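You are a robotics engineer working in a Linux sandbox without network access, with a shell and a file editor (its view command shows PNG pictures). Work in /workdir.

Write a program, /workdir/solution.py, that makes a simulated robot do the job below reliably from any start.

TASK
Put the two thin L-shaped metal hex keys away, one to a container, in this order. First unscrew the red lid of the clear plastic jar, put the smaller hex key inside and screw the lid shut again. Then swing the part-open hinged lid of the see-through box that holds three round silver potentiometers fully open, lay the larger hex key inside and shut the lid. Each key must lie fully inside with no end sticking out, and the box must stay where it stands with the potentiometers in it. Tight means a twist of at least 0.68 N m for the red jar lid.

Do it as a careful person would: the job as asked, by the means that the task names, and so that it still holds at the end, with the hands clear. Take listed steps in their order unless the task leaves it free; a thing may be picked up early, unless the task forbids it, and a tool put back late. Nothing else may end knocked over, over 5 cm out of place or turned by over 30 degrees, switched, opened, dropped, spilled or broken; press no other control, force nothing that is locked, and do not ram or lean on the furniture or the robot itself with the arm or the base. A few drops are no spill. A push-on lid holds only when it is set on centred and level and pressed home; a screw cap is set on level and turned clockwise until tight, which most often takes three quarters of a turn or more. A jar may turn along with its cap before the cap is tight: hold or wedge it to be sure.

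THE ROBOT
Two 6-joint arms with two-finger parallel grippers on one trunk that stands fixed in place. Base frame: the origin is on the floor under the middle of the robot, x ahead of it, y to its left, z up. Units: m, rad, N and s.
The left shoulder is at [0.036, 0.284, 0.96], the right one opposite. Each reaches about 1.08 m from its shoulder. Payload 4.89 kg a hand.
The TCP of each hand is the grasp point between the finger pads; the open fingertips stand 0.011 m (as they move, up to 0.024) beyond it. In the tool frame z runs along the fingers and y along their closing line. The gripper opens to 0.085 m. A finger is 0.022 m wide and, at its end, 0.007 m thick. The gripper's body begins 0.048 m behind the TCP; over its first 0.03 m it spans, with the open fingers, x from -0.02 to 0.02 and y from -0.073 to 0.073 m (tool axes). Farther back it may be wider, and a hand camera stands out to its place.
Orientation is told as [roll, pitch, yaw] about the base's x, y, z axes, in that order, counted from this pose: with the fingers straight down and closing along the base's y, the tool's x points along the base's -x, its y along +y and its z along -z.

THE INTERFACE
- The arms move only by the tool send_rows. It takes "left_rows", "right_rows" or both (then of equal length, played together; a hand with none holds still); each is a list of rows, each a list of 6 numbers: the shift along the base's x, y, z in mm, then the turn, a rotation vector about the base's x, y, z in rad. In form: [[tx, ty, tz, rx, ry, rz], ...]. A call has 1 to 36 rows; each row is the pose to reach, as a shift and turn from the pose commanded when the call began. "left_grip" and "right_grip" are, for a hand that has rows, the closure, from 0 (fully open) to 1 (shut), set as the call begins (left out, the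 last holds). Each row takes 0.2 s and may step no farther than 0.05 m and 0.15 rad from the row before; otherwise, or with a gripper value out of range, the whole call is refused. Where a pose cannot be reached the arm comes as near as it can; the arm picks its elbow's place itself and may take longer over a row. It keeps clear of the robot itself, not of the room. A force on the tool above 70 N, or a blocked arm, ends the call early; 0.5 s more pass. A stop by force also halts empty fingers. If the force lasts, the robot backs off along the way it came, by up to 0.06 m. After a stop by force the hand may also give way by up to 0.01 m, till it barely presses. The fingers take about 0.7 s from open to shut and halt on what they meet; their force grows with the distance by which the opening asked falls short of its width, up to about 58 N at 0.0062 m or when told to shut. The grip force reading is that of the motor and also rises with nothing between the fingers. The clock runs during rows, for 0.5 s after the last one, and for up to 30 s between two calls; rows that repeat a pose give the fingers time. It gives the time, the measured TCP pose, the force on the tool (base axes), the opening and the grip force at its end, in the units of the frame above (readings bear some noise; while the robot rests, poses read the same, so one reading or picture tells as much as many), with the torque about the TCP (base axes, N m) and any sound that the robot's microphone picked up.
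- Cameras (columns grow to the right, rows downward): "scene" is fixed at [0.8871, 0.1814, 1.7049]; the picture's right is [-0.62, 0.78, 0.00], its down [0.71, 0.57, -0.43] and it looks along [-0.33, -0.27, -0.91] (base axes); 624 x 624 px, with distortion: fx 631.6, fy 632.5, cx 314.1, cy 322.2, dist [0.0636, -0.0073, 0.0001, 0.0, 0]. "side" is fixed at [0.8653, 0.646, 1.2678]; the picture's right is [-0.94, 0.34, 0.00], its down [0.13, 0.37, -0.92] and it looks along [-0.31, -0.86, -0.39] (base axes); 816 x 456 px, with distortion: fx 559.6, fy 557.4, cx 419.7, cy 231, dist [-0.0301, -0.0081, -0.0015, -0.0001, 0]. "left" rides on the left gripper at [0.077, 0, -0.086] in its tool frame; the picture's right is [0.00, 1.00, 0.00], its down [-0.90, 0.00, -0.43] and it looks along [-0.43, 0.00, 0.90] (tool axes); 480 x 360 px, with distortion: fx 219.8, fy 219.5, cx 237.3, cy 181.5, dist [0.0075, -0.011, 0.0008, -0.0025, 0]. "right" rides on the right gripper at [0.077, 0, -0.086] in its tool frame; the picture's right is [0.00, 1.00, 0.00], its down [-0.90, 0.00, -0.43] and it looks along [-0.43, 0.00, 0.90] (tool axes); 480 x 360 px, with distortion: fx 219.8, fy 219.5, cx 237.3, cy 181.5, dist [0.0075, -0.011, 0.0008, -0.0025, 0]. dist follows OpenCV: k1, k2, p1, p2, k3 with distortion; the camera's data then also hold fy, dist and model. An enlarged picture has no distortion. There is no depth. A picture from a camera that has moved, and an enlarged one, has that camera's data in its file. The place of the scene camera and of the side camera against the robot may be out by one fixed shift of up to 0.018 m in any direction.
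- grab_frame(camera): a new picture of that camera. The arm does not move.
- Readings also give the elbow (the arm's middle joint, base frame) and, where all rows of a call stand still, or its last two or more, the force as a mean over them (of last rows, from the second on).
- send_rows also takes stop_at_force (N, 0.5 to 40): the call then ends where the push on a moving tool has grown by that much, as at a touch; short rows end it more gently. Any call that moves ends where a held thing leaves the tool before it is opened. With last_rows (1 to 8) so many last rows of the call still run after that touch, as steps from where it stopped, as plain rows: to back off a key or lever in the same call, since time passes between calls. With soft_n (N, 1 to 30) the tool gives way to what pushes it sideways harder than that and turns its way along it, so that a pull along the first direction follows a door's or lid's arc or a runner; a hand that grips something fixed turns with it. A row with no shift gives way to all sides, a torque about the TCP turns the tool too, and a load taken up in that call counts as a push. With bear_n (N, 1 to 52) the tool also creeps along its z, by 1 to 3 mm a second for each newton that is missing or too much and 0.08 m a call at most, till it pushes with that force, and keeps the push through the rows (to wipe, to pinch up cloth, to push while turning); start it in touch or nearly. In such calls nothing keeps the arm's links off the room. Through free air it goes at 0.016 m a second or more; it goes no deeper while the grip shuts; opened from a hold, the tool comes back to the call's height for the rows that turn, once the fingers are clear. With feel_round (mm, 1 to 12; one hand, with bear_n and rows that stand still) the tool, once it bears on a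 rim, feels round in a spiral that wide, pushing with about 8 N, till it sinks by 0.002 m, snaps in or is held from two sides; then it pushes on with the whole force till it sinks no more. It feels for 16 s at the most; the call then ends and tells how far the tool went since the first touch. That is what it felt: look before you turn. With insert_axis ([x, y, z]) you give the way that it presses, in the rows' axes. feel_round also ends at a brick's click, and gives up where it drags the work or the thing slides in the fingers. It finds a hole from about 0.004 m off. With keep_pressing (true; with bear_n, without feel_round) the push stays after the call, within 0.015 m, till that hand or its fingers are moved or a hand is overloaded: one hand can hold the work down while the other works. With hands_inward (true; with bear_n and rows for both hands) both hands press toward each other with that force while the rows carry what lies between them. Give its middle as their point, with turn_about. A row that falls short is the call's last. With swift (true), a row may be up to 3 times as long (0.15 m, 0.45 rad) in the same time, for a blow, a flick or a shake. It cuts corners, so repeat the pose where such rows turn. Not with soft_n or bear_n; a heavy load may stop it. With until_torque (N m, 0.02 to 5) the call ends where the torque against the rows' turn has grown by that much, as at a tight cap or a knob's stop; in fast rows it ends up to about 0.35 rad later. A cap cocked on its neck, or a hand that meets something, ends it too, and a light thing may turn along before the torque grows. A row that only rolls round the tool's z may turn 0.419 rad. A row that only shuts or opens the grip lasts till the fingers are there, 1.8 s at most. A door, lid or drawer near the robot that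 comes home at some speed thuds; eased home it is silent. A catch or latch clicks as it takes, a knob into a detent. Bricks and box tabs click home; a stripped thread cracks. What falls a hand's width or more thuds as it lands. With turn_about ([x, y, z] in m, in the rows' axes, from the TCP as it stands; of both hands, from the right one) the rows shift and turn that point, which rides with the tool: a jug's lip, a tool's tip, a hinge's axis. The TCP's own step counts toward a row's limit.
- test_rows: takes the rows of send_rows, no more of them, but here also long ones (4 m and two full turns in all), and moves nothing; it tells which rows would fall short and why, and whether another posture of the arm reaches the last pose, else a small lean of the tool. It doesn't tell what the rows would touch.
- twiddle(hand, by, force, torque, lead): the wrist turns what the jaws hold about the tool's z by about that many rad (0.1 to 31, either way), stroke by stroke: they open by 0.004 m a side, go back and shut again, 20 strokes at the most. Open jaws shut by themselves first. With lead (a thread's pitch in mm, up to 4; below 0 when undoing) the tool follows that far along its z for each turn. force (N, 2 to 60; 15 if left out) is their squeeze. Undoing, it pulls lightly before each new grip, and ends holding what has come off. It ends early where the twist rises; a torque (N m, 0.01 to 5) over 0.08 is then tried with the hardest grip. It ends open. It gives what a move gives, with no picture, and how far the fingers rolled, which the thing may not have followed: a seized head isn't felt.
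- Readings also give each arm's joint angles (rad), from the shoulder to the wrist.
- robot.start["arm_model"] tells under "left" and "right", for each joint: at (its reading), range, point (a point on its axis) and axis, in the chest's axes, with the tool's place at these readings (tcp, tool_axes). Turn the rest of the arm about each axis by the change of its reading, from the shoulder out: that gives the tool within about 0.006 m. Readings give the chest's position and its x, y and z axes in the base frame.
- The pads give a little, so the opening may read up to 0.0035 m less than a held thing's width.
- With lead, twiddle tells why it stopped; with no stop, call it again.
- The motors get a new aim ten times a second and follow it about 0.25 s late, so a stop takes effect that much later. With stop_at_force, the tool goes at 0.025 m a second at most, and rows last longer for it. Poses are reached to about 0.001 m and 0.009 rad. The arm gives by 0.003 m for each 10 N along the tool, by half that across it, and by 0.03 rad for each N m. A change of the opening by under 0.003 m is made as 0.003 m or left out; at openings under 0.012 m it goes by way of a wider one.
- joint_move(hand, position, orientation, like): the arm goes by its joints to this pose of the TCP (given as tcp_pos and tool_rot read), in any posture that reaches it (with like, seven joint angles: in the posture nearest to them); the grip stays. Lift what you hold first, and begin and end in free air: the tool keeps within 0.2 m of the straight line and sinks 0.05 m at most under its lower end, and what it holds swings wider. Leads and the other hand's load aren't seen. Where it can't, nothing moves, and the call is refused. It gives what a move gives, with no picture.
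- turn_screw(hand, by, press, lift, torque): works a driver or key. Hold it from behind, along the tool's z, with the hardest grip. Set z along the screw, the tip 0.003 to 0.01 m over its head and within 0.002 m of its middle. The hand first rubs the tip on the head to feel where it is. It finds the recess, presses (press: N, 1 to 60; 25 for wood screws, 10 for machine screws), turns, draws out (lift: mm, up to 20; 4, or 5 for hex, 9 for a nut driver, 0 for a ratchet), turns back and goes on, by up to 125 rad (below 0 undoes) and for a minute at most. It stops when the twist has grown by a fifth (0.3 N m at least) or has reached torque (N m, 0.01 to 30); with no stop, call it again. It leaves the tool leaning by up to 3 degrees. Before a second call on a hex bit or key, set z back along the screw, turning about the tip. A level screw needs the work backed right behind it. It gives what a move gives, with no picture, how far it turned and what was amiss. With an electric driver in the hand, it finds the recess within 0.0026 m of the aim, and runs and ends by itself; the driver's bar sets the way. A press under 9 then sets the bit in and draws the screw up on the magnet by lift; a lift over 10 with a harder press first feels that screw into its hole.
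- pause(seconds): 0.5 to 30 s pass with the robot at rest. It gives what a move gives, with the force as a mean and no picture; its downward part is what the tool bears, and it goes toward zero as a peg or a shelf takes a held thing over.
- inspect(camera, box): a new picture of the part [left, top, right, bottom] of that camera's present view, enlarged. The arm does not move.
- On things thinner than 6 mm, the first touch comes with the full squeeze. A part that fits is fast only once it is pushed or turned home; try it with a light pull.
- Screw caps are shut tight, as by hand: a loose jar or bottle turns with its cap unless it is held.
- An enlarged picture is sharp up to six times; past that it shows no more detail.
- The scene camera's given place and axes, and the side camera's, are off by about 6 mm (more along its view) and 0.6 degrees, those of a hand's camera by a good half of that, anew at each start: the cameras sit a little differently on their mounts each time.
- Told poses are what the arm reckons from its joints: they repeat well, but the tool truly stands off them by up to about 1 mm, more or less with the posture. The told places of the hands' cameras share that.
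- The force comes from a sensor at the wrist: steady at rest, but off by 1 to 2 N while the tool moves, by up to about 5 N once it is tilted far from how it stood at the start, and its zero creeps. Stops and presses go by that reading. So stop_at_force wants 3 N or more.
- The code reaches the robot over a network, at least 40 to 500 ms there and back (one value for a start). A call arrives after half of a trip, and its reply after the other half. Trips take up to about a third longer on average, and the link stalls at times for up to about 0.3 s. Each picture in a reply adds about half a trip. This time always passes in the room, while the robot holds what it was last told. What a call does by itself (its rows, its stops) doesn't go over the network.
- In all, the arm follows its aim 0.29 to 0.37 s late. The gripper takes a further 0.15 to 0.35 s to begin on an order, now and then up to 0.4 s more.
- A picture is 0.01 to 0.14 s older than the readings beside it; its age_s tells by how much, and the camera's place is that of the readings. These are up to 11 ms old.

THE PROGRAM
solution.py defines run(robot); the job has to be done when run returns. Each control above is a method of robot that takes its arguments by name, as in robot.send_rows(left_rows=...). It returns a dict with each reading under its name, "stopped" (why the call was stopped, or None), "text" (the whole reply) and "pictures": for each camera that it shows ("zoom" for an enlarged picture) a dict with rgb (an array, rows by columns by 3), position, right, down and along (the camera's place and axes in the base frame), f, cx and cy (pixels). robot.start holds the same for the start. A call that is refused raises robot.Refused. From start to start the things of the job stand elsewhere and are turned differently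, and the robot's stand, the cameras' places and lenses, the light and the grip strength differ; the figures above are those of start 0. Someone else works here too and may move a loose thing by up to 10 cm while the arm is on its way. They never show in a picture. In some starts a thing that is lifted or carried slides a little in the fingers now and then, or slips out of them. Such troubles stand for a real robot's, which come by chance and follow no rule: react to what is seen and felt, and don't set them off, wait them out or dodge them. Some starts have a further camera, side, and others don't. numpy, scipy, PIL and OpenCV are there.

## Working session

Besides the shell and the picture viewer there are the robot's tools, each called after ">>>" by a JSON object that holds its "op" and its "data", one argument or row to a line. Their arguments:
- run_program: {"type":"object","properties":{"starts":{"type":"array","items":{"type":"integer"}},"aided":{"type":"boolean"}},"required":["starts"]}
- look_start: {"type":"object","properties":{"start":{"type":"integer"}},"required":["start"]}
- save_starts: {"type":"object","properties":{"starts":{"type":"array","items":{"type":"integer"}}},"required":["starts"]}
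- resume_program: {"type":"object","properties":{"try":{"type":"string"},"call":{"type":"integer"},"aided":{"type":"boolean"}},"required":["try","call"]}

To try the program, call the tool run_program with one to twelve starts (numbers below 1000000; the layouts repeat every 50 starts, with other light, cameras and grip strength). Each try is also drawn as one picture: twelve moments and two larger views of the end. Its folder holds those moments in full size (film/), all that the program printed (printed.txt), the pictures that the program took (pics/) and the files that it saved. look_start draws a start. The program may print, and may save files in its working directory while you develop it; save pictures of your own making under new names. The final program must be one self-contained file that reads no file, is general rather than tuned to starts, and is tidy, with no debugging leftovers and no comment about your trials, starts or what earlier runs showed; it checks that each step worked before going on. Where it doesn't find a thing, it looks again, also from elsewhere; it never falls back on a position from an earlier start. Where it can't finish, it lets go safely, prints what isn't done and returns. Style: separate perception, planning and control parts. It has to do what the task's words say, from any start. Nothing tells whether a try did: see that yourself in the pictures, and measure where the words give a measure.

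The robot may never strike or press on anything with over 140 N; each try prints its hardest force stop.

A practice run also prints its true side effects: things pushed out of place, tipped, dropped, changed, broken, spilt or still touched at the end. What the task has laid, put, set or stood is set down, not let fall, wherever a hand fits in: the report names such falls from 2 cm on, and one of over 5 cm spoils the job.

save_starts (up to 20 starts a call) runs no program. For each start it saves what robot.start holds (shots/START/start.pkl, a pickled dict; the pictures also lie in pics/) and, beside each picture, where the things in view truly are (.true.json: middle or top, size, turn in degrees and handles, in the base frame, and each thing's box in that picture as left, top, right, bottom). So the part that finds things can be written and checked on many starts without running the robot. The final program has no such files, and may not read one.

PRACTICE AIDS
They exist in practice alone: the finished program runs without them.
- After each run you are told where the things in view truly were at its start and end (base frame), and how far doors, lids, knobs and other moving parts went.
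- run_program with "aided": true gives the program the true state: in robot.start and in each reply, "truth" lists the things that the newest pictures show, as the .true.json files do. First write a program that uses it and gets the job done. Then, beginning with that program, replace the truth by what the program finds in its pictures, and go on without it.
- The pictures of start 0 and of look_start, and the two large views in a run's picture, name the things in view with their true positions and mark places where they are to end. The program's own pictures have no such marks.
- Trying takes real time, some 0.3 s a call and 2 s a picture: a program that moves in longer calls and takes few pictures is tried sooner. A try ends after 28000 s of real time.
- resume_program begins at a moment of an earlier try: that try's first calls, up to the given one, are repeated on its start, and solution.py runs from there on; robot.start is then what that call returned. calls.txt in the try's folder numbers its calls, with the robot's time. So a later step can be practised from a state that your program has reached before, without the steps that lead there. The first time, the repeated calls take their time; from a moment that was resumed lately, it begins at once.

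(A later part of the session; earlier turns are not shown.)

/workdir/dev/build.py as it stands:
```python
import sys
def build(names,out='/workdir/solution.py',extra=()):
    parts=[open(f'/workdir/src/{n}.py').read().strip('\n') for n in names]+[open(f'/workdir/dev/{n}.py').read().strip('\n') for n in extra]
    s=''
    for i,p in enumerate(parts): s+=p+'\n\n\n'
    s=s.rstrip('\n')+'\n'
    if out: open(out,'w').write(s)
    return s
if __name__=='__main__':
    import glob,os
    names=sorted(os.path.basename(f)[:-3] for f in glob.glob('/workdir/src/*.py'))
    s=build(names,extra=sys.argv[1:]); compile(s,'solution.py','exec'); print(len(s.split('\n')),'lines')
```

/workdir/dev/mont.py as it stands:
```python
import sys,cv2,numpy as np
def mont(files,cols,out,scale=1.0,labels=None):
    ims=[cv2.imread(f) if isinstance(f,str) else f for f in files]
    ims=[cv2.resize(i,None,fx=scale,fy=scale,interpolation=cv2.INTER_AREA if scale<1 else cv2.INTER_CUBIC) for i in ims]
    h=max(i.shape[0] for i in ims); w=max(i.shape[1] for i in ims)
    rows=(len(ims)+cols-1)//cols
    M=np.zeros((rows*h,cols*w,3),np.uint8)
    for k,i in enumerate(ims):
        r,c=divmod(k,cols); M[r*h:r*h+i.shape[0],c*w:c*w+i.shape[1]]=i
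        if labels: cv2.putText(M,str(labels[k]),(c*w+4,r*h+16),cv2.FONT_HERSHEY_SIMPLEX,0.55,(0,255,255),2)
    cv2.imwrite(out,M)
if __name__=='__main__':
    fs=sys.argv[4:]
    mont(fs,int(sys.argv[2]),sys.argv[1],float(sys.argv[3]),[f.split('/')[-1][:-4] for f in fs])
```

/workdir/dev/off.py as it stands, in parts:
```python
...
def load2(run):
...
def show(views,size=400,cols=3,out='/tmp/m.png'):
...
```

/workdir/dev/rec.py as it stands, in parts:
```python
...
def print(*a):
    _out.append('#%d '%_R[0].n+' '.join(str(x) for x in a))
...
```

```bash
cd /workdir && cat src/23_keys.py src/24_jar.py src/25_box.py src/26_sights.py src/50_lookout.py
```

```text
# ======================================================================================
# Perception: the hex keys
# ======================================================================================

def stroke(image, *pieces):
    """For every cell the weighted sum of the image's means along pieces (weight, offset, offset) next to it."""
    reach = math.ceil(max(length(end) for _, *ends in pieces for end in ends))
    padded = cv2.copyMakeBorder(image, reach, reach, reach, reach, cv2.BORDER_CONSTANT)
    total = np.zeros_like(image)
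    for weight, start, end in pieces:
        spots = np.rint(np.linspace(start[:2], end[:2], min(8, 1 + round(length(end - start))))).astype(int) + reach
        for row, column in spots:
            cv2.scaleAdd(padded[row:row + len(image), column:column + image.shape[1]], weight / len(spots), total, total)
    return total


def key_scores(view, sheet, height, angles):
    """For each size, side and angle (in degrees): how well a key with its bend in each cell fits the picture.

    A key is made of thin straight bars that stand out from a ground which is alike on both of their sides.
    """
    colours, shown = view.sample(sheet.points(height))
    usual = np.log(cv2.medianBlur(np.uint8(colours), 2 * round(0.008 / sheet.cell) + 1) + np.float32(20))
    colours = np.log(colours + 20)
    contrast, smooth = (colours - usual)[..., 0] * shown, cv2.GaussianBlur(colours, (0, 0), 0.001 / sheet.cell)

    @functools.cache
    def bars(degrees):
        along, across = (heading(radians(angle)) / sheet.cell for angle in (degrees, degrees + 90))
        lines = abs(stroke(contrast, (1, -0.002 * along, 0.002 * along)))
        core = stroke(lines, (1, -0.0018 * across, 0.0018 * across))
        flanks = stroke(lines, (0.5, 0.0045 * across, 0.0065 * across), (0.5, -0.0045 * across, -0.0065 * across))
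        step = abs(stroke(smooth, (1, 0.006 * across, 0.007 * across), (-1, -0.006 * across, -0.007 * across)))
        return np.clip((core - flanks) / (core + 0.15), 0, 1) / (1 + (step.sum(-1) / 0.9) ** 4)

    def arm(degrees, reach):
        way, evidence = heading(radians(degrees)) / sheet.cell, bars(degrees % 180)
        inner = stroke(evidence, (1, 0.005 * way, 0.6 * reach * way), (-0.5, -0.005 * way, -0.011 * way))
        outer = stroke(evidence, (1, 0.6 * reach * way, (reach - 0.001) * way),
                       (-0.5, (reach + 0.001) * way, (reach + 0.007) * way))
        return both(inner, outer)

    def both(first, second):
        return (first + second) / 4 + np.minimum(first, second) / 2

    for size, degrees in itertools.product((SMALL_KEY, LARGE_KEY), angles):
        long = arm(degrees, size.long)
        for side in (1, -1):
            short = arm(degrees + side * round(math.degrees(KEY_BEND)), size.short)
            yield (size, side, degrees), both(long, short) * (size.long / SMALL_KEY.long) ** 0.35


def find_keys(view, sheet, height, allowed=True, angles=range(0, 360, 5), least=0.2):
    """(score, key) for all that looks like a key lying level at that height, the best first."""
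    best, which, kinds = np.zeros(sheet.shape, np.float32), np.zeros(sheet.shape, int), []
    for kind, scores in key_scores(view, sheet, height, angles):
        which[scores > best], best = len(kinds), np.maximum(best, scores)
        kinds.append(kind)
    best, found = best * allowed, []
    peaks = np.argwhere((best > least) & (best == ndimage.maximum_filter(best, round(0.008 / sheet.cell))))
    for index in sorted(map(tuple, peaks), key=lambda index: -best[index]):
        size, side, degrees = kinds[which[index]]
        key = Key(size, side, Pose(lift(sheet.place(index), height), about_z(radians(degrees))))
        if all(np.mean(spatial.distance.cdist(key.line(), other.line()).min(1) < 0.004) < 0.2 for _, other in found):
            found.append((best[index], key))
    return found
# ======================================================================================
# Perception: the jar and its lid
# ======================================================================================

def redness(colours):
    """From 0 for wood, orange and grey to 1 for red and pink."""
    red, green, blue = np.moveaxis(colours, -1, 0)
    return np.clip(((red - green - 1.5 * np.maximum(green - blue, 0)) / (red + 30) - 0.06) / 0.14, 0, 1)


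def around(image, radius):
    """For every cell the image's mean on a circle about it."""
    return stroke(image, *((1 / 24, spot, spot) for spot in circle(0 * UP, radius, 24)))


def find_red_round(view, sheet, height, filled):
    """(score, centre) for the best match to the lid (filled) or to the ring under the open jar's neck."""
    colours, shown = view.sample(sheet.points(height))
    red = redness(colours) * shown
    middle = around(red, RING_RADIUS / 2 / sheet.cell)
    scores = (around(cv2.dilate(red, disc(0.002 / sheet.cell)), (RING_RADIUS - 0.002) / sheet.cell)
              - around(red, (RING_RADIUS + 0.005) / sheet.cell) - (1 - middle if filled else middle))
    scores = cv2.GaussianBlur(scores, (0, 0), 0.001 / sheet.cell)
    return scores.max(), lift(sheet.place(np.unravel_index(scores.argmax(), scores.shape)), height)


def fit_red_edge(view, centre):
    """The exact centre and the radius of the outer edge of the lid or ring; the sides that show are left out."""
    ways, radii = circle(0 * UP, 1, 90), RING_RADIUS + np.arange(-0.007, 0.007, 0.0002)
    for _ in range(2):
        colours, shown = view.sample(centre + radii[:, None] * ways[:, None])
        shade = ndimage.gaussian_filter1d((colours[..., 0] - colours[..., 1]) / (colours[..., 0] + 30), 1.5, order=1)
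        edge = shade.argmin(1)
        good = shown.all(1) & (redness(colours).max(1) > 0.5) & (ways @ (view.pose.p - centre) < RING_RADIUS - 0.003)
        if good.sum() < 30:
            return None
        points = (centre + radii[edge, None] * ways)[good]
        fit = optimize.least_squares(lambda values: apart(points, values) - values[2], [*centre[:2], RING_RADIUS],
                                     loss='cauchy', f_scale=0.0004, x_scale=0.001)
        centre = lift(fit.x, centre[2])
    return (centre, fit.x[2]) if np.median(abs(fit.fun)) < 0.0006 else None
# ======================================================================================
# Perception: the parts box
# ======================================================================================

def pot_scores(view, sheet, bench):
    """For every cell: does the round edge of a potentiometer's top run about it?"""
    colours, shown = view.sample(sheet.points(bench + POT_HEIGHT))
    logs = cv2.GaussianBlur(np.log(colours + 20), (0, 0), 0.0005 / sheet.cell)
    slopes = np.stack(np.gradient(logs, axis=(0, 1)), -1) * (0.001 / sheet.cell * shown[..., None, None])
    scores = 0
    for way in circle(0 * UP, 1, 24):
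        outward, sideways = (abs(slopes @ np.float32(axis[:2])).max(-1) for axis in (way, np.cross(way, UP)))
        spot = way * POT_RADIUS / sheet.cell
        scores += stroke((outward - sideways) / (outward + sideways + 0.04), (1 / 24, spot, spot))
    return scores


def find_pot_row(view, sheet, bench):
    """(score, pose) for the best row of three potentiometers; it runs along the pose's y."""
    scores = cv2.dilate(pot_scores(view, sheet, bench), disc(0.0012 / sheet.cell))
    best = -np.inf, None
    for yaw in np.radians(np.arange(-90, 90, 3)):
        step = heading(yaw + math.pi / 2) * POT_PITCH / sheet.cell
        three = np.array([scores, stroke(scores, (1, step, step)), stroke(scores, (1, -step, -step))])
        row = (three.min(0) + three.mean(0)) / 2
        if row.max() > best[0]:
            best = row.max(), Pose(lift(sheet.place(np.unravel_index(row.argmax(), row.shape)), bench), about_z(yaw))
    return best


def box_faces(angle):
    """(tint, corners in the box's frame) of its floor, the two skins of its walls, its flap and the flap's tab."""
    faces = []
    for inset in (0.0, BOX_WALL):
        floor = lift((BOX_HALF - inset) * np.array([(-1, -1), (1, -1), (1, 1), (-1, 1)]), inset)
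        faces += [(0.25, floor)] + [(0.5, np.vstack([ends, lift(ends[::-1], BOX_HEIGHT)]))
                                    for ends in np.stack([floor, np.roll(floor, 1, 0)], 1)]
    for near, far, half in ((0, FLAP_LENGTH, BOX_HALF[1]), (FLAP_LENGTH - 0.002, FLAP_LENGTH + FLAP_TAB, TAB_HALF)):
        faces.append((1.0, np.array([flap_point(angle, radius) + (0, side * half, 0)
                                     for radius, side in ((near, -1), (near, 1), (far, 1), (far, -1))])))
    return faces


class Tint:
    """The faint green that each layer of the box's plastic adds to a picture."""
    SURROUND, BORDER = (71, 71), (35, 35)

    def __init__(self, view, ground):
        self.view, self.scale = view, 200 / view.size.min()
        backdrop = view.locate(np.stack(np.indices(view.open.shape)[::-1], -1), ground.height + 0.01)
        usable = np.float32((view.open > 0) & (view.rgb.max(-1) < 250) & (view.rgb.min(-1) > 20)
                            & (ground.clutter(0.004)[ground.sheet.index(backdrop)] == 0))
        colours, self.weight = (cv2.resize(image, None, fx=self.scale, fy=self.scale, interpolation=cv2.INTER_AREA)
                                for image in (np.float32(view.rgb), usable))
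        green = np.log(colours + 5) @ np.float32([-0.59, 1, -0.41])
        green -= np.median(green)
        self.weight = self.weight ** 4 / (1 + ((green - 0.02) / 0.05) ** 8)
        self.detail = self._detail(green)

    def _detail(self, image):
        usual = cv2.blur(image * self.weight, self.SURROUND) / (cv2.blur(self.weight, self.SURROUND) + 1e-3)
        return (image - usual) * self.weight

    def likeness(self, pose, angle):
        """How well a box that stands so explains the picture, up to 1."""
        layers = np.zeros(self.weight.shape, np.float32)
        for tint, face in box_faces(angle):
            corners = np.int32(16 * ((self.view.project(pose.apply(face)) + 0.5) * self.scale - 0.5))
            layers += cv2.fillConvexPoly(np.zeros(layers.shape, np.uint8), corners, 255 * tint, cv2.LINE_AA, 4)
        near = cv2.blur(layers, self.BORDER) > 1
        model, seen = self._detail(layers)[near], self.detail[near]
        return float(model @ seen / (length(model) * length(seen) + 1e-9))


def fit_box(view, row, ground):
    """(likeness, box) out of a close view and the pose of its row of potentiometers."""
    tint = Tint(view, ground)

    def placed(values):
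        """Shift in mm, turn and flap angle in degrees."""
        return row.times(Pose(lift(values / 1000, 0.0), about_z(radians(values[2])))), radians(values[3])

    def misfit(values):
        return -tint.likeness(*placed(values))

    places = [(-1000 * POT_OFFSET, 0, 0), (1000 * POT_OFFSET, 0, 180)]
    for _ in range(2):
        guess = min((np.r_[place, angle] for place in places for angle in np.arange(0, 125, 2.5)), key=misfit)
        simplex = guess + np.vstack([np.zeros(4), np.diag([1.5, 1.5, 1.5, 3])])
        fit = optimize.minimize(misfit, guess, method='Nelder-Mead',
                                options={'initial_simplex': simplex, 'xatol': 0.1, 'fatol': 1e-3})
        places = [fit.x[:3]]
    pose, angle = placed(fit.x)
    pots = pose.local(row.apply(np.outer([-1, 0, 1], [0, POT_PITCH, 0])))
    return -fit.fun, Box(pose, np.clip(angle, 0, FLAP_OPEN), pots)
# ======================================================================================
# Perception: what to look for
#
# A sight spots its thing roughly in a wide view, as a list of (score, place on the bench), and
# measures it in a close view, which gives None if it isn't there.
# ======================================================================================

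class Round(NamedTuple):
    """The top of the lid (filled), or the ring of the open jar."""
    centre: np.ndarray
    filled: bool


class RoundSight(NamedTuple):
    name: str
    forms: tuple
    reach, distance = 0.065, 0.13

    @property
    def height(self):
        return np.mean([height for height, _ in self.forms])

    def spot(self, view, sheet, layout):
        bench = layout.ground.height
        found = [find_red_round(view, sheet, bench + height, filled) for height, filled in self.forms]
        return [(score, lift(centre, bench)) for score, centre in found if score > 0.3]

    def measure(self, view, place, layout):
        for height, filled in self.forms:
            score, centre = find_red_round(view, Sheet.around(place, self.reach, 0.001), place[2] + height, filled)
            edge = fit_red_edge(view, centre) if score > 0.4 else None
            if edge is not None:
                scale = (LID_RADIUS if filled else RING_RADIUS) / edge[1]
                by_size = view.pose.p + scale * (edge[0] - view.pose.p)
                if abs(by_size[2] - centre[2]) < 0.02:
                    return Round(by_size if filled and by_size[2] > centre[2] + 0.006 else edge[0], filled)
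        return None


class BoxSight:
    name, height, reach, distance = 'parts box', 0.03, 0.11, 0.13

    def spot(self, view, sheet, layout):
        score, row = find_pot_row(view, sheet, layout.ground.height)
        return [(score, row.p)] if score > 0.15 else []

    def measure(self, view, place, layout):
        score, row = find_pot_row(view, Sheet.around(place, 0.06, 0.0005), place[2])
        likeness, box = fit_box(view, row, layout.ground) if score > 0.25 else (0, None)
        return box if likeness > 0.3 else None


class KeySight(NamedTuple):
    size: KeySize
    height, reach, distance = 0.002, 0.06, 0.11

    @property
    def name(self):
        return self.size.name

    def _keys(self, view, sheet, layout, **options):
        level = layout.ground.height + self.size.thick / 2
        return find_keys(view, sheet, level, layout.open_bench(sheet.points(level)), **options)

    def in_jar(self, view, foot):
        """Does the view show the key on the floor of the jar?"""
        sheet, level = Sheet.around(foot, JAR_RADIUS + 0.015, 0.0006), foot[2] + JAR_FLOOR + self.size.thick / 2
        found = find_keys(view, sheet, level, apart(sheet.points(level), foot) < JAR_RADIUS)
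        print('in jar', [(round(float(score), 2), key.size.name[0]) for score, key in found[:3]])
        return any(key.size == self.size and apart(key.line(), foot).max() < JAR_RADIUS for _, key in found)

    def spot(self, view, sheet, layout):
        return [(score - 0.15 * (key.size != self.size), lift(key.middle, layout.ground.height))
                for score, key in self._keys(view, sheet, layout, least=0.25)]

    def measure(self, view, place, layout):
        found = [key for _, key in self._keys(view, Sheet.around(place, self.reach, 0.0006), layout, least=0.3)
                 if key.size == self.size and apart(key.middle, place) < self.reach - 0.035]
        if not found:
            return None
        degrees = round(math.degrees(bearing(found[0].pose.R[:, 0])))
        finer = self._keys(view, Sheet.around(found[0].middle, self.reach, 0.0005), layout,
                           angles=range(degrees - 4, degrees + 5))
        return next((key for _, key in finer if key.size == self.size and apart(key.pose.p, found[0].pose.p) < 0.003),
                    found[0])


JAR = RoundSight('jar', ((SHUT_JAR_HEIGHT, True), (RING_HEIGHT, False)))
LOOSE_LID = RoundSight('jar lid', ((LID_HEIGHT, True),))
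BOX = BoxSight()
# ======================================================================================
# Looking: perception and control together
# ======================================================================================

def survey(rig):
    """Shows the bench to the hands' cameras from high up, corrects all cameras by it, and gives the ground."""
    for arm in rig.arms.values():
        arm.set_opening(0.02)
        arm.follow(thinned(sweep(arm, park_pose(arm)), 0.04))
    scene, views = rig.picture('scene'), []
    for arm in rig.arms.values():
        for pose in survey_poses(arm):
            arm.follow(thinned(sweep(arm, pose), 0.04))
            views.append(rig.picture(arm.side))
        arm.follow(thinned(sweep(arm, park_pose(arm)), 0.04))
    corrections, height = calibrate(views, scene, guess_bench_height(*views[:2]))
    rig.corrections.update(corrections)
    return Ground([views[first:first + 2] for first in (0, 3, 5, 8)], height)


class Lookout:
    """Finds the things of the job and keeps the layout up to date."""
    TILE_REACH, TILE_PITCH = 0.17, 0.22

    def __init__(self, rig, mover, layout):
        self.rig, self.mover, self.layout = rig, mover, layout
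        ground = layout.ground
        row = lift(np.column_stack([np.zeros(4), self.TILE_PITCH * (np.arange(4) - 1.7)]), ground.height)
        self.tiles = row + np.outer(0.13 - ground.inset(row), heading(0.0))
        self._overview, self.view = None, None

    def _scene_views(self):
        self.mover.park()
        return [self.rig.close_up('scene', tile, self.TILE_REACH) for tile in self.tiles]

    def _hand_views(self):
        return [self.rig.close_up(self._face(tile, 0.24).side, tile, self.TILE_REACH) for tile in self.tiles]

    def _spots(self, sight, views):
        found = [spot for tile, view in zip(self.tiles, views)
                 for spot in sight.spot(view, Sheet.around(tile, self.TILE_REACH, 0.001), self.layout)]
        places = [place for _, place in sorted(found, key=lambda spot: -spot[0])]
        return [place for count, place in enumerate(places)
                if all(apart(place, other) > 0.015 for other in places[:count])][:3]

    def _face(self, target, distance, swing=0.0, arms=None):
        """Takes a hand to where its camera has a good view of the target; tells which."""
        relief, options = self.mover.relief(), []
        for arm in arms or self.mover.free_arms:
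            cost, pose = plan_vantage(arm, relief, target, distance, bearing(target - arm.chain.base) + swing)
            options.append((cost + 3 * apart(target, arm.chain.base) + 0.4 * self.mover.parked(arm), arm, pose))
        cost, arm, pose = min(options, key=lambda option: option[0])
        if np.isinf(cost):
            raise Trouble(f'no hand gets a view of {target.round(3)}')
        self.mover.go(arm, pose)
        return arm

    def glance(self, arm, sight, place):
        """What the hand's camera shows at a place from where the hand is."""
        place = lift(place, self.layout.ground.height)
        self.view = self.rig.close_up(arm.side, place + sight.height * UP, sight.reach)
        return sight.measure(self.view, place, self.layout)

    def _places(self, sight, last):
        """(place, swing of the view) to try: where the thing last was, then wherever wider views suggest."""
        if last is not None:
            yield last, 0.0
        elif self._overview:
            yield from ((place, 0.0) for place in self._spots(sight, self._overview)[:1])
        for views, swing in ((self._scene_views, 1.2), (self._hand_views, -1.2)):
            yield from ((place, swing) for place in self._spots(sight, views()))

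    def _find(self, sight, last, arms=None):
        for place, swing in self._places(sight, last):
            target = lift(place, self.layout.ground.height + sight.height)
            found = self.glance(self._face(target, sight.distance, swing, arms), sight, place)
            if found is not None:
                return found
        raise Trouble(f'the {sight.name} is not to be seen')

    def jar(self, arms=None):
        layout = self.layout
        centre, covered = self._find(JAR, layout.jar, arms)
        layout.jar = lift(centre, layout.ground.height)
        layout.lid = centre if covered else None if layout.jar_covered else layout.lid

    def loose_lid(self, arms=None):
        self.layout.lid = self._find(LOOSE_LID, self.layout.lid, arms).centre

    def box(self, arms=None):
        layout = self.layout
        layout.box = self._find(BOX, layout.box and layout.box.pose.p, arms)

    def key(self, size):
        last = self.layout.keys.pop(size, None)
        self.layout.keys[size] = self._find(KeySight(size), last and last.middle)

    def everything(self):
        self._overview = self._scene_views()
        for sight, radius in ((JAR, 0.06), (BOX, 0.08)):
            for place in self._spots(sight, self._overview)[:1]:
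                self.layout.ground.strike(place, radius)
        self.jar()
        self.box()
        self.key(LARGE_KEY)
        self.key(SMALL_KEY)
        self._overview = None
```

>>> {"op": "run_program", "data": {
  "starts": [0],
  "aided": true
}}

```text
start 0: the program ran to its end; ended at 487 s after 203 calls; force stops 0; side effects: none; picture: runs/017_start0/film.png
truly, at the start (base frame, m): plastic jar middle [0.82, -0.17, 0.903], turned -90.0 degrees; small hex key middle [0.792, -0.084, 0.862], turned 159.0 degrees; clear box lid middle [0.831, 0.03, 0.922], turned to 49.7 degrees (shut 0.0, open 120.0); large hex key middle [0.741, 0.186, 0.862], turned -84.0 degrees; clear parts box middle [0.82, 0.03, 0.878], turned -90.0 degrees; red jar lid middle [0.82, -0.17, 0.94], turned -90.0 degrees; tape hook middle [0.743, 0.352, 0.872], slid to -0.0 (shut 0.0, open 0.045); small tape measure middle [0.765, 0.384, 0.873], turned -90.0 degrees; vice jaw middle [0.621, 0.42, 0.812], slid to -0.0 (shut 0.0, open 0.1); potentiometer shaft middle [0.823, 0.062, 0.887], turned to -0.0 degrees (shut 0.0, open 300.0); volume potentiometer middle [0.82, 0.062, 0.873], turned -90.0 degrees; potentiometer shaft middle [0.823, 0.031, 0.887], turned to 0.0 degrees (shut 0.0, open 300.0); potentiometer shaft middle [0.823, 0.0, 0.887], turned to -0.0 degrees (shut 0.0, open 300.0)
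truly, at the end (base frame, m): plastic jar middle [0.82, -0.169, 0.903], turned -92.0 degrees; small hex key middle [0.82, -0.157, 0.866], turned 153.0 degrees; clear box lid middle [0.819, 0.03, 0.898], turned to -0.0 degrees (shut 0.0, open 120.0); large hex key middle [0.816, 0.025, 0.874], turned 98.0 degrees; clear parts box middle [0.82, 0.03, 0.878], turned -90.0 degrees; vice jaw middle [0.621, 0.42, 0.812], slid to -0.0 (shut 0.0, open 0.1); tape hook middle [0.743, 0.352, 0.872], slid to -0.0 (shut 0.0, open 0.045)
truly, parts that move: clear box lid turns from 0 (shut) to 120 (open) degrees: 49.7 at the start, -0 to 120 on the way, -0 at the end; tape hook slides from 0 (shut) to 45 (open) mm: -0 at the start, -0 to -0 on the way, -0 at the end; vice jaw slides from 0 (shut) to 100 (open) mm: -0 at the start, -0 to -0 on the way, -0 at the end; potentiometer shaft turns from 0 (shut) to 300 (open) degrees: -0 at the start, -0 to -0 on the way, 0 at the end; potentiometer shaft turns from 0 (shut) to 300 (open) degrees: 0 at the start, 0 to 0 on the way, 0 at the end; potentiometer shaft turns from 0 (shut) to 300 (open) degrees: -0 at the start, -0 to -0 on the way, 0 at the end; long clamp head slides from -40 (shut) to 39 (open) mm: 0 at the start, 0 to 0 on the way, 0 at the end; long clamp jaw slides from -3 (shut) to 8 (open) mm: -0.5 at the start, -0.5 to -0.5 on the way, -0.5 at the end
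```

View /workdir/runs/017_start0/film.png

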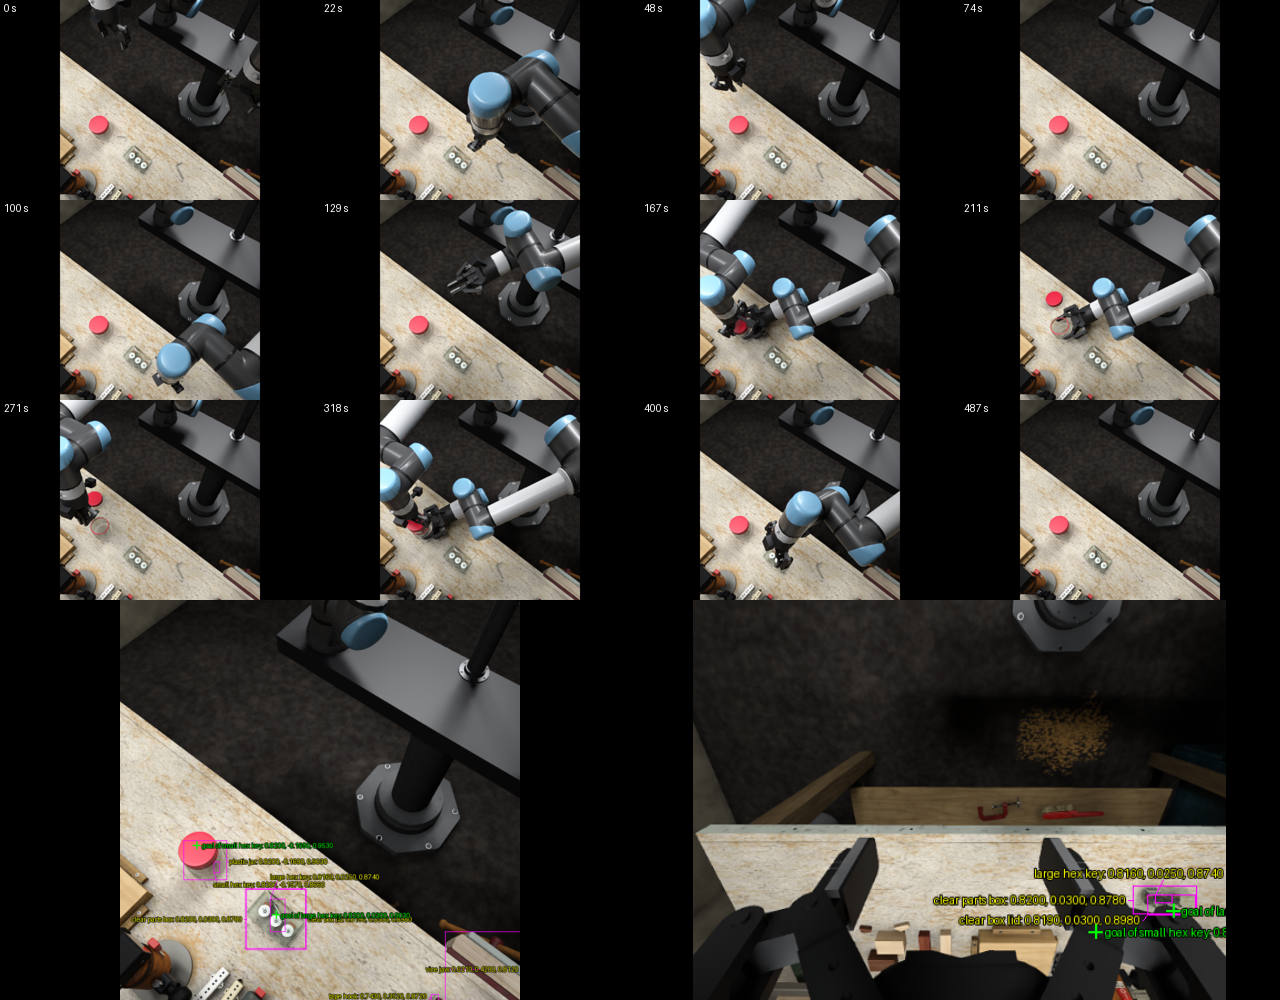

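```bash
cd /workdir && cat runs/017_start0/out.txt; cat runs/017_start0/printed.txt | tail -5; python dev/tr.py 0 160 203; ls runs/017_start0/pics | tail -30
```

```text
#51 holder sees [ 3.6 -0.3 89. ]
#89 Done: open the jar.
#96 hover look 2.3
#104 jar from above [ 0.5 -0.  69. ]
#111 in jar [(0.43, 's')]
#111 Done: put the small key into the jar.
#117 holder sees [ 1.8  0.4 69. ]
#127 lid from above [ 0.2 -0.   0. ]
#146 bound in stroke 2
#163 Done: screw the jar shut.
#166 flap 48.5
#172 flap 120.0
#172 Done: open the box.
#178 hover look 2.8
#187 box from above None
#193 Done: lay the large key into the box.
#194 flap 120.0
#199 pressed at 0.039942505931053085
#202 flap 3.1
#202 Done: shut the box.
160 achieve/shut_jar/unflip l8 [665.1,-81.3,1110.2] y153 w85.0 F[-5,0,-2] T0.38
161 achieve/shut_jar/unflip/change_posture l0 [449.8,450.1,1199.7] y-0 w85.0
162 achieve/jar_is_shut/jar/_face/go r20 [850.7,-159.7,1077.9] y18 w85.0
163 achieve/jar_is_shut/jar/glance PIC right
164 achieve/box_is_open/box/_face/go/park r20 [449.0,-450.2,1200.4] y-0 w85.0
165 achieve/box_is_open/box/_face/go l22 [823.6,30.3,1032.7] y-27 w85.0
166 achieve/box_is_open/box/glance PIC left
167 achieve/open_box/push_flap/set_opening l1 [823.6,30.4,1032.9] y-27 w0.0
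168 achieve/open_box/push_flap/go l13 [743.7,32.1,945.5] y-1 w0.0 F[-3,-3,-2] T0.34
169 achieve/open_box/push_flap l24 [834.4,31.8,964.1] y-1 w0.0 F[-3,-2,-2] T0.25 F(120.0,)
170 achieve/open_box/push_flap l3 [817.3,31.5,979.1] y-1 w0.0 F[-2,-2,-3] T0.31
171 achieve/box_is_open/box/_face/go l13 [849.2,17.9,1029.2] y-27 w0.0
172 achieve/box_is_open/box/glance PIC left
173 achieve/large_key_is_stowed/box/glance PIC left
174 achieve/stow_large_key/take_key/key/_face/go l10 [802.6,166.1,971.0] y-19 w0.0
175 achieve/stow_large_key/take_key/key/glance PIC left
176 achieve/stow_large_key/take_key/set_opening l1 [802.6,166.0,971.1] y-19 w19.9
177 achieve/stow_large_key/take_key/go l19 [750.5,185.4,933.9] y66 w19.9
178 achieve/stow_large_key/take_key/glance PIC left
179 achieve/stow_large_key/take_key l3 [748.2,183.9,908.9] y66 w19.9
180 achieve/stow_large_key/take_key/pinch l4 [748.8,184.3,890.9] y66 w19.9
181 hieve/stow_large_key/take_key/pinch/touch_down l8 [748.5,184.4,884.6] y66 w19.9 STOP stopped in row 6 (left hand): the force 
182 achieve/stow_large_key/take_key/pinch l2 [748.5,184.4,884.6] y66 w19.9
183 ieve/stow_large_key/take_key/pinch/set_opening l1 [748.5,184.5,884.9] y66 w4.3 K(741,186,862,-83.0,1)
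184 achieve/stow_large_key/take_key/pinch l6 [748.6,184.4,910.0] y66 w4.3 K(740,186,888,-83.0,1)
185 achieve/stow_large_key/go l24 [800.1,81.4,962.5] y-47 w4.3 K(805,86,940,164.0,1)
186 achieve/stow_large_key/go l13 [810.1,30.9,931.8] y-100 w4.3 K(818,29,909,111.0,1)
187 achieve/stow_large_key/glance PIC left
188 achieve/stow_large_key PIC left
189 achieve/stow_large_key/let_in l5 [810.7,30.1,917.9] y-100 w4.3 K(818,28,896,111.0,0)
190 achieve/stow_large_key/let_in/set_opening l1 [810.7,30.1,917.9] y-100 w10.1 K(816,25,874,98.0,31)
191 achieve/stow_large_key/let_in l4 [810.4,30.2,941.6] y-100 w10.1
192 achieve/large_key_is_stowed/box/_face/go l18 [850.0,19.1,1029.1] y-27 w10.1
193 achieve/large_key_is_stowed/box/glance PIC left
194 achieve/box_is_shut/box/glance PIC left
195 achieve/shut_box/push_flap/set_opening l1 [850.0,19.1,1029.0] y-27 w0.0
196 achieve/shut_box/push_flap/go l9 [903.7,31.1,998.5] y-0 w0.0
197 achieve/shut_box/push_flap l24 [808.9,31.8,953.1] y-0 w0.0 F(30.2,)
198 achieve/shut_box/push_flap l5 [801.2,32.0,934.5] y-0 w0.0 F(8.9,)
199 achieve/shut_box/touch_down l11 [801.1,32.0,925.8] y-0 w0.0 STOP stopped in row 8 (left hand): the force  [heard: thud] F(-0.0,)
200 achieve/shut_box l5 [800.8,32.1,965.5] y-0 w0.0
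201 achieve/box_is_shut/box/_face/go l9 [850.4,18.4,1028.7] y-27 w0.0
202 achieve/box_is_shut/box/glance PIC left
203 park l23 [450.1,449.4,1200.4] y0 w0.0
153_zoom.json
153_zoom.png
156_zoom.json
156_zoom.png
159_zoom.json
159_zoom.png
166_zoom.json
166_zoom.png
199_zoom.json
199_zoom.png
203_zoom.json
203_zoom.png
209_zoom.json
209_zoom.png
210_zoom.json
210_zoom.png
213_zoom.json
213_zoom.png
216_zoom.json
216_zoom.png
226_zoom.json
226_zoom.png
227_zoom.json
227_zoom.png
232_zoom.json
232_zoom.png
233_zoom.json
233_zoom.png
242_zoom.json
242_zoom.png
```

```bash
cd /workdir && cat dev/off.py && cat > /tmp/a.py <<'E'
exec(open('dev/off.py').read())
V,L=load2(0)
print(sorted(V))
show([V[i] for i in (111,134 if 134 in V else 127,187,188,193,202)],420,3)
E
python /tmp/a.py
```

```text
import sys,glob,os,pickle,time
sys.path.insert(0,'/workdir/dev')
from build import build
from mont import mont
_names=sorted(os.path.basename(f)[:-3] for f in glob.glob('/workdir/src/*.py'))
open('/tmp/sol_off.py','w').write(build(_names,out=None))
exec(compile(open('/tmp/sol_off.py').read(),'/tmp/sol_off.py','exec'))
np.set_printoptions(precision=4,suppress=True,linewidth=200)
IDENT=Pose(np.zeros(3),np.eye(3))
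def load(run,corr=None):
    log=pickle.load(open(f'/workdir/runs/{run}/log.pkl','rb')); out=[]
    for e in log:
        for c,p in e['pictures'].items():
            if 'rgb' not in p: continue
            cam=e['kw'].get('camera',c); st=e['state']; hand=(); tool=None
            if cam in('left','right'):
                tool=Pose(np.array(st[cam+'_tcp_pos']),Rotation.from_euler('xyz',st[cam+'_tool_rot']).as_matrix()@TOOL_DOWN)
                hand=[tool.apply(x) for x in hand_silhouette(max(0,st[cam+'_width']))]
                p={**p,'position':tool.apply(CAMERA_IN_TOOL)}
            v=View(cam,p,(corr or {}).get(cam,IDENT),hand); v.tag=e['tag'] or 'start'; v.truth=e['truth']; v.call=e['call']; v.tool=tool; v.state=st
            out.append(v)
    return out
def bgr(a): return np.ascontiguousarray(np.clip(a,0,255).astype(np.uint8)[...,::-1])
def topview(a): return np.ascontiguousarray(a[::-1,::-1])
RUNS12=[f'012_start{s}' for s in (8,10,22,26,43,47,15,48,36,11,17,25)]
RUNS13=[f'013_start{s}' for s in (3,27,33,20,42,45)]
def getlog(run):
    if '_' not in run: run=os.path.basename(sorted(glob.glob(f'/workdir/runs/*_start{run}'))[-1])
    return pickle.load(open(f'/workdir/runs/{run}/log.pkl','rb'))
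def toolpose(st,side): return Pose(np.array(st[side+'_tcp_pos']),Rotation.from_euler('xyz',st[side+'_tool_rot']).as_matrix()@TOOL_DOWN)
def load2(run):
    log,ex=getlog(run); out={}; corr={c:Pose(*v) for c,v in ex.get('corr',{}).items()}
    for e in log:
        for c,p in e['pictures'].items():
            cam=e['kw'].get('camera',c); st=e['state']; hand=(); tool=None; p={**p,'rgb':cv2.imdecode(p['rgb'],1)}
            if cam in('left','right'):
                tool=toolpose(st,cam); hand=[tool.apply(x) for x in hand_silhouette(max(0,st[cam+'_width']))]
                p={**p,'position':tool.apply(CAMERA_IN_TOOL)}
            v=View(cam,p,corr.get(cam,IDENT),hand); v.tag=e['tag']; v.truth=e['truth']; v.call=e['call']; v.tool=tool; v.state=st
            out[e['call'] or cam]=v
    L=None
    if 'ground' in ex:
        g=Ground.__new__(Ground); g.__dict__.update(ex['ground']); g.height=float(g.height); g.sheet=Sheet(*WORK_AREA,0.004); L=Layout(g)
    return out,L
def show(views,size=400,cols=3,out='/tmp/m.png'):
    ims=[]
    for v in views:
        im=bgr(v.rgb) if hasattr(v,'rgb') else v
        im=cv2.resize(im,(size,size),interpolation=cv2.INTER_AREA)
        if hasattr(v,'call'): cv2.putText(im,f'{v.call} {v.camera}',(5,18),0,0.6,(255,0,0),2)
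        ims.append(im)
    while len(ims)%cols: ims.append(ims[0]*0)
    cv2.imwrite(out,np.vstack([np.hstack(ims[i:i+cols]) for i in range(0,len(ims),cols)]))
def boxviews():
    out=[]
    for d,h,a in pickle.load(open('/tmp/boxviews.pkl','rb')):
        v=View.__new__(View); v.__dict__.update(d); v.told=Pose(*v.told); v.correction=Pose(*v.correction); out.append((v,h,a))
    return outTraceback (most recent call last):
  File "/tmp/a.py", line 2, in <module>
    V,L=load2(0)
        ~~~~~^^^
  File "<string>", line 32, in load2
  File "<string>", line 28, in getlog
TypeError: argument of type 'int' is not iterable
```

View /tmp/m.png

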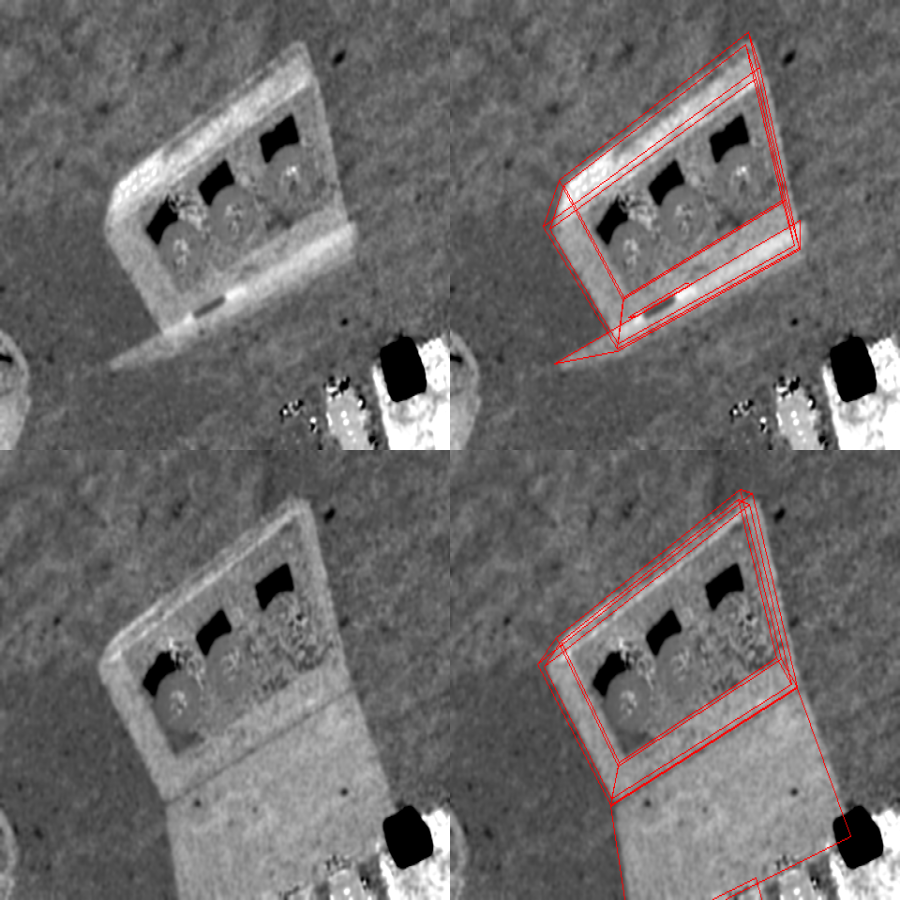

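```bash
cd /workdir && cat src/30_chain.py src/31_routes.py src/32_layout.py
```

```text
# ======================================================================================
# Planning: reach, clearance and routes
# ======================================================================================

class Chain:
    """Kinematics of one arm in closed form.

    Its angles are pan, three pitches, wrist swing and roll. The wrist is either in its usual posture
    or flipped, which keeps it high when the fingers point sideways.
    """
    LEAST_BEND, MOST_ROLL = 0.3, 2.95

    def __init__(self, model, chest):
        real = [index for index, axis in enumerate(model['axis']) if length(axis) > 0]
        points, axes = np.array(model['point'])[real] + chest, np.array(model['axis'])[real]
        tool = Pose(np.array(model['tcp']) + chest, np.array(model['tool_axes']).T)
        self.base = points[0]
        self.upper, self.fore = (length(np.cross(points[i + 1] - points[i], axes[1])) for i in (1, 2))
        self.offset = dot(points[4] - points[0], axes[1])
        self.link = abs(dot(points[5] - points[4], axes[4]))
        self.hand = length(np.cross(tool.p - points[4], axes[4]))
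        self._real, self._readings, self._angles = real, np.array(model['at']), self.solve(tool)[0]
        self._signs = np.sign(dot(axes, [UP, *[axes[1]] * 3, heading(self._angles[0]), tool.R[:, 2]]))

    def solve(self, pose, flipped=False):
        """The angles for a pose, and whether they are within reach."""
        fingers = pose.R[..., 2]
        wrist = pose.p - self.hand * fingers - self.base
        pan = bearing(wrist) - np.arcsin(np.clip(self.offset / apart(wrist, 0 * UP), -1, 1))
        ahead, aside = heading(pan), heading(pan + math.pi / 2)
        link = np.cross(fingers, aside) * (-1 if flipped else 1)
        link /= length(link)[..., None]
        out, high = dot(wrist - self.link * link, ahead), (wrist - self.link * link)[..., 2]
        bend = np.arccos(np.clip((out ** 2 + high ** 2 - self.upper ** 2 - self.fore ** 2)
                                 / (2 * self.upper * self.fore), -1, 1))
        pitch = np.arctan2(out, high) - np.arctan2(self.fore * np.sin(bend), self.upper + self.fore * np.cos(bend))
        nod = np.arctan2(dot(link, ahead), link[..., 2]) % math.tau - pitch - bend
        swing = np.arcsin(dot(fingers, aside))
        roll = np.arctan2(-dot(pose.R[..., 0], np.cross(fingers, link)), -dot(pose.R[..., 0], link))
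        angles = np.stack([pan, pitch, bend, nod, math.pi - swing if flipped else swing, roll], -1)
        return angles, (bend > self.LEAST_BEND) & (abs(roll) < self.MOST_ROLL) & (abs(swing) < 1.1)

    def place(self, angles):
        """The tool's poses for rows of angles, and the centres of balls that cover the arm."""
        pan, pitch, bend, nod, swing, roll = (angles[..., [i]] for i in range(6))
        ahead, aside = heading(pan[..., 0]), heading(pan[..., 0] + math.pi / 2)
        upper, fore, link = (np.sin(a) * ahead + np.cos(a) * UP for a in (pitch, pitch + bend, pitch + bend + nod))
        fingers = np.cos(swing) * np.cross(aside, link) + np.sin(swing) * aside
        x_axis = -np.cos(roll) * link - np.sin(roll) * np.cross(fingers, link)
        elbow = self.base + self.upper * upper
        fore_end = elbow + self.fore * fore
        wrist = fore_end + self.offset * aside + self.link * link
        balls = [elbow + share * self.fore * fore for share in (0, 0.25, 0.5, 0.75, 1)]
        balls += [fore_end + share * self.offset * aside for share in (0.5, 1)]
        balls += [wrist + share * self.link * link for share in (-1.3, -0.5)]
        balls += [wrist + depth * fingers for depth in (-0.03, 0.02, 0.07)]
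        tool = Pose(wrist + self.hand * fingers, np.stack([x_axis, np.cross(fingers, x_axis), fingers], -1))
        return tool, np.stack(balls, -2)

    def readings(self, angles):
        """The robot's own joint readings for these angles."""
        readings = self._readings.copy()
        readings[self._real] += self._signs * (angles - self._angles)
        readings[-2:] = wrap(readings[-2:])
        return readings

class Relief:
    """How high things stand on the bench: the surveyed clutter, and posts (x, y, top, radius) for all else."""
    CELL = 0.001

    def __init__(self, ground, posts):
        self.ground, self.posts = ground, posts[np.argsort(posts[:, 2])]
        self.sheet = Sheet(*WORK_AREA, self.CELL)
        self._widened = {}

    def _heights(self, margin):
        if margin not in self._widened:
            heights = np.zeros(self.sheet.shape, np.float32)
            for x, y, top, radius in self.posts:
                row, column = (np.array([x, y]) - self.sheet.low) / self.CELL
                cv2.circle(heights, (round(8 * column), round(8 * row)), round(8 * (radius + margin) / self.CELL),
                           float(top), cv2.FILLED, shift=3)
            self._widened[margin] = heights, self.ground.clutter(margin)
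        return self._widened[margin]

    def room(self, points, margin):
        """How far each set of points may sink before it comes within the margin of a thing."""
        posts, clutter = self._heights(margin)
        tops = np.maximum(posts[self.sheet.index(points)], clutter[self.ground.sheet.index(points)])
        return (points[..., 2] - tops).min(-1) - margin


ARM_RADIUS = 0.06
ARM_SKIN = np.vstack([circle(0 * UP, ARM_RADIUS, 8), circle(-0.7 * ARM_RADIUS * UP, 0.7 * ARM_RADIUS, 6)])
MARGINS = (0.003, 0.008, 0.016)


def post_rows(points, radius):
    points = np.reshape(points, (-1, 3))
    return np.column_stack([points, np.full(len(points), radius)])


def arm_posts(arm):
    balls = arm.chain.place(arm.chain.solve(arm.pose, arm.flipped)[0])[1]
    return np.vstack([post_rows(arm.pose.apply(hand_points(arm.opening)), 0.005),
                      post_rows(balls + ARM_RADIUS * UP, ARM_RADIUS)])


def margin_of(arm, relief, poses, skin, flipped=False):
    """For each pose the widest of the margins that hand and arm keep there; 0 if none or out of reach."""
    angles, reachable = arm.chain.solve(poses, flipped)
    limbs = arm.chain.place(angles)[1][..., None, :] + ARM_SKIN
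    limbs = limbs.reshape(*limbs.shape[:-3], -1, 3)
    reachable &= limbs[..., 2].min(-1) > relief.ground.height + MARGINS[-1]
    points = np.concatenate([poses.apply(skin), limbs], -2)
    return reachable * np.max([margin * (relief.room(points, margin) > 0) for margin in MARGINS], 0)


def raised(arm, pose, level):
    """The pose brought up to a level, and drawn toward the shoulder as far as the reach demands."""
    inward = heading(bearing(arm.chain.base - pose.p))
    for pull in np.arange(0, 0.3, 0.02):
        via = Pose(lift(pose.p + pull * inward, max(level, pose.p[2])), pose.R)
        if arm.chain.solve(via, arm.flipped)[1]:
            break
    return via


def sweep(arm, *corners):
    """Closely spaced poses of the way on which the joints turn evenly from the present pose through the corners."""
    return arm.chain.place(along_line(arm.chain.solve(stack([arm.pose, *corners]), arm.flipped)[0], 0.012))[0]


def plan_route(arm, relief, goal):
    """The rows of a free way to the goal: low with a load, so that it cannot fall far, and else well above all."""
    bench, start = relief.ground.height, arm.pose
    if not arm.chain.solve(goal, arm.flipped)[1]:
        raise Trouble(f'the {arm.side} arm does not reach {goal.p.round(3)}')
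    skin = np.vstack([hand_points(arm.opening), arm.load])
    rises = (0.0, 0.1, 0.14, 0.18, 0.24, 0.3)[0 if len(arm.load) or apart(start.p, goal.p) < 0.1 else 2:]
    for margin, rise in itertools.product(MARGINS[::-1], rises):
        poses = sweep(arm, raised(arm, start, bench + rise), raised(arm, goal, bench + rise), goal)
        from_ends = np.minimum(length(poses.p - start.p), length(poses.p - goal.p))
        needed = np.where(from_ends < 0.025, MARGINS[0], margin) * (length(poses.p - start.p) > 0.01)
        above_bench = poses.apply(skin)[..., 2].min(-1) - bench > needed - 0.002
        if (above_bench & (margin_of(arm, relief, poses, skin, arm.flipped) >= needed)).all():
            return thinned(poses, 0.025 if len(arm.load) else 0.04)
    raise Trouble(f'no free way for the {arm.side} arm to {goal.p.round(3)}')


def thinned(poses, step, angle_step=0.11):
    """Rows out of closely spaced poses; they start and end gently."""
    turns = Rotation.from_matrix(poses.R[1:] @ poses.R[:-1].swapaxes(1, 2)).magnitude()
    spent = np.cumsum(np.r_[0, np.maximum(length(np.diff(poses.p, axis=0)) / step, turns / angle_step)])
    marks = np.linspace(0, spent[-1], math.ceil(spent[-1] / 0.9) + 2)
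    marks = np.r_[marks[1] / 3, marks[1:-1], marks[-1] - marks[1] / 3, marks[-1]]
    return [poses.pick(min(index, len(spent) - 1)) for index in np.searchsorted(spent, marks)]


def plan_vantage(arm, relief, target, distance, yaw=None):
    """(cost, pose) from which the hand's camera sees the target freely, turned as near to a yaw as may be."""
    outward = bearing(target - arm.chain.base)
    yaw = outward if yaw is None else yaw
    options = list(itertools.product(np.radians(np.arange(-180, 180, 20)), np.radians([0, 12, 24, 36]), (0, 0.04)))
    poses = stack([Pose(target, hand_axes(yaw + swing, lean, outward)).times(
        Pose(np.array([-0.06, 0.0, -distance - farther]), np.eye(3))) for swing, lean, farther in options])
    eye = poses.apply(CAMERA_IN_TOOL[None])
    sight = eye + np.linspace(0, 0.75, 30)[:, None] * (target - eye)
    cost = abs(np.array(options)) @ [0.5, 2.0, 8.0] + 2.0 * (relief.room(sight, MARGINS[1]) < 0)
    skin = np.vstack([hand_points(opening) for opening in (arm.opening, FULL_OPENING / 2, FULL_OPENING)])
    cost[margin_of(arm, relief, poses, skin) < MARGINS[-1]] = np.inf
    return cost.min(), poses.pick(cost.argmin())


def park_pose(arm):
    return Pose(np.array([0.45, math.copysign(0.45, arm.chain.base[1]), arm.chain.base[2] + 0.24]), hand_axes(0.0))


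def survey_poses(arm):
    """Two pairs of poses for stereo views of the arm's half of the bench, and a lower one between them."""
    sign, level = np.sign(arm.chain.base[1]), park_pose(arm).p[2]
    stations = ((0.7, 0.04, 0, 0, 0), (0.7, -0.04, 0, 0, 0), (0.74, 0, -0.08, 90, 0),
                (0.74, -0.04, 0.05, 155, 35), (0.74, 0.04, 0.05, 155, 35))
    return [Pose(np.array([x, sign * (0.15 + aside) - 0.05, level + rise]),
                 hand_axes(-sign * radians(yaw), radians(lean), 0.0)) for x, aside, rise, yaw, lean in stations]
class Layout:
    """Where the things of the job stand, as last seen: the jar's foot, the top of its lid, the box and the keys."""

    def __init__(self, ground):
        self.ground = ground
        self.jar, self.lid, self.box, self.keys = None, None, None, {}

    @property
    def jar_covered(self):
        return self.lid is not None and self.lid[2] > self.ground.height + JAR_HEIGHT

    def open_bench(self, points):
        """Which points lie on the bench, outside the containers and the clutter."""
        free = (self.ground.inset(points) > -0.005) & (self.ground.tops[self.ground.sheet.index(points)] == 0)
        if self.jar is not None:
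            free &= apart(points, self.jar) > JAR_RADIUS
        if self.box is not None:
            free &= (abs(self.box.pose.local(points)[..., :2]) > BOX_HALF).any(-1)
        return free

    def _jar_posts(self):
        wall = (JAR_RADIUS - NECK_RADIUS) / 2
        return post_rows(circle(self.jar + JAR_HEIGHT * UP, NECK_RADIUS + wall, 90), wall)

    def _box_posts(self, flap):
        pose, angle, pots = self.box
        corners = (BOX_HALF - BOX_WALL / 2) * np.array([(-1, -1), (1, -1), (1, 1), (-1, 1), (-1, -1)])
        posts = [post_rows(pose.apply(along_line(lift(corners, BOX_HEIGHT), 0.002)), BOX_WALL / 2),
                 post_rows(pose.apply(pots + POT_HEIGHT * UP), POT_RADIUS),
                 post_rows(pose.apply(pots + SHAFT_HEIGHT * UP), SHAFT_RADIUS)]
        for radius in np.arange(0, FLAP_LENGTH + FLAP_TAB, 0.003) if flap else ():
            half = np.array([0, BOX_HALF[1] if radius < FLAP_LENGTH + 0.002 else TAB_HALF, 0])
            middle = flap_point(angle, radius) + 0.002 * UP
            posts.append(post_rows(pose.apply(along_line([middle - half, middle + half], 0.003)), 0.002))
        return np.vstack(posts)

    def posts(self, without=()):
        """Posts for all known things but those named: 'jar', 'lid', 'flap' or a key's size."""
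        posts = [np.zeros((0, 4))]
        if self.jar is not None and 'jar' not in without:
            posts.append(self._jar_posts())
        if self.lid is not None and ('jar' if self.jar_covered else 'lid') not in without:
            posts.append(post_rows(self.lid, LID_RADIUS))
        if self.box is not None:
            posts.append(self._box_posts('flap' not in without))
        posts += [post_rows(key.line() + size.thick / 2 * UP, size.thick / 2)
                  for size, key in self.keys.items() if size not in without]
        return np.vstack(posts)

    def relief(self, without=(), arms=()):
        return Relief(self.ground, np.vstack([self.posts(without)] + [arm_posts(arm) for arm in arms]))


def free_spots(relief, near, clearance):
    """Places on the bare bench with that much room about them: those with more room and near by come first."""
    ground = relief.ground
    spots = ground.sheet.points(ground.height)
    free = ground.bare & (ground.inset(spots) > 0) & (relief.room(spots[..., None, :], MARGINS[0]) > 0)
    room = ndimage.distance_transform_edt(free)[::3, ::3] * ground.sheet.cell
    spots, room = spots[::3, ::3][room > clearance], room[room > clearance]
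    return spots[np.argsort(apart(spots, near) - 3 * np.minimum(room, clearance + 0.035))]
```

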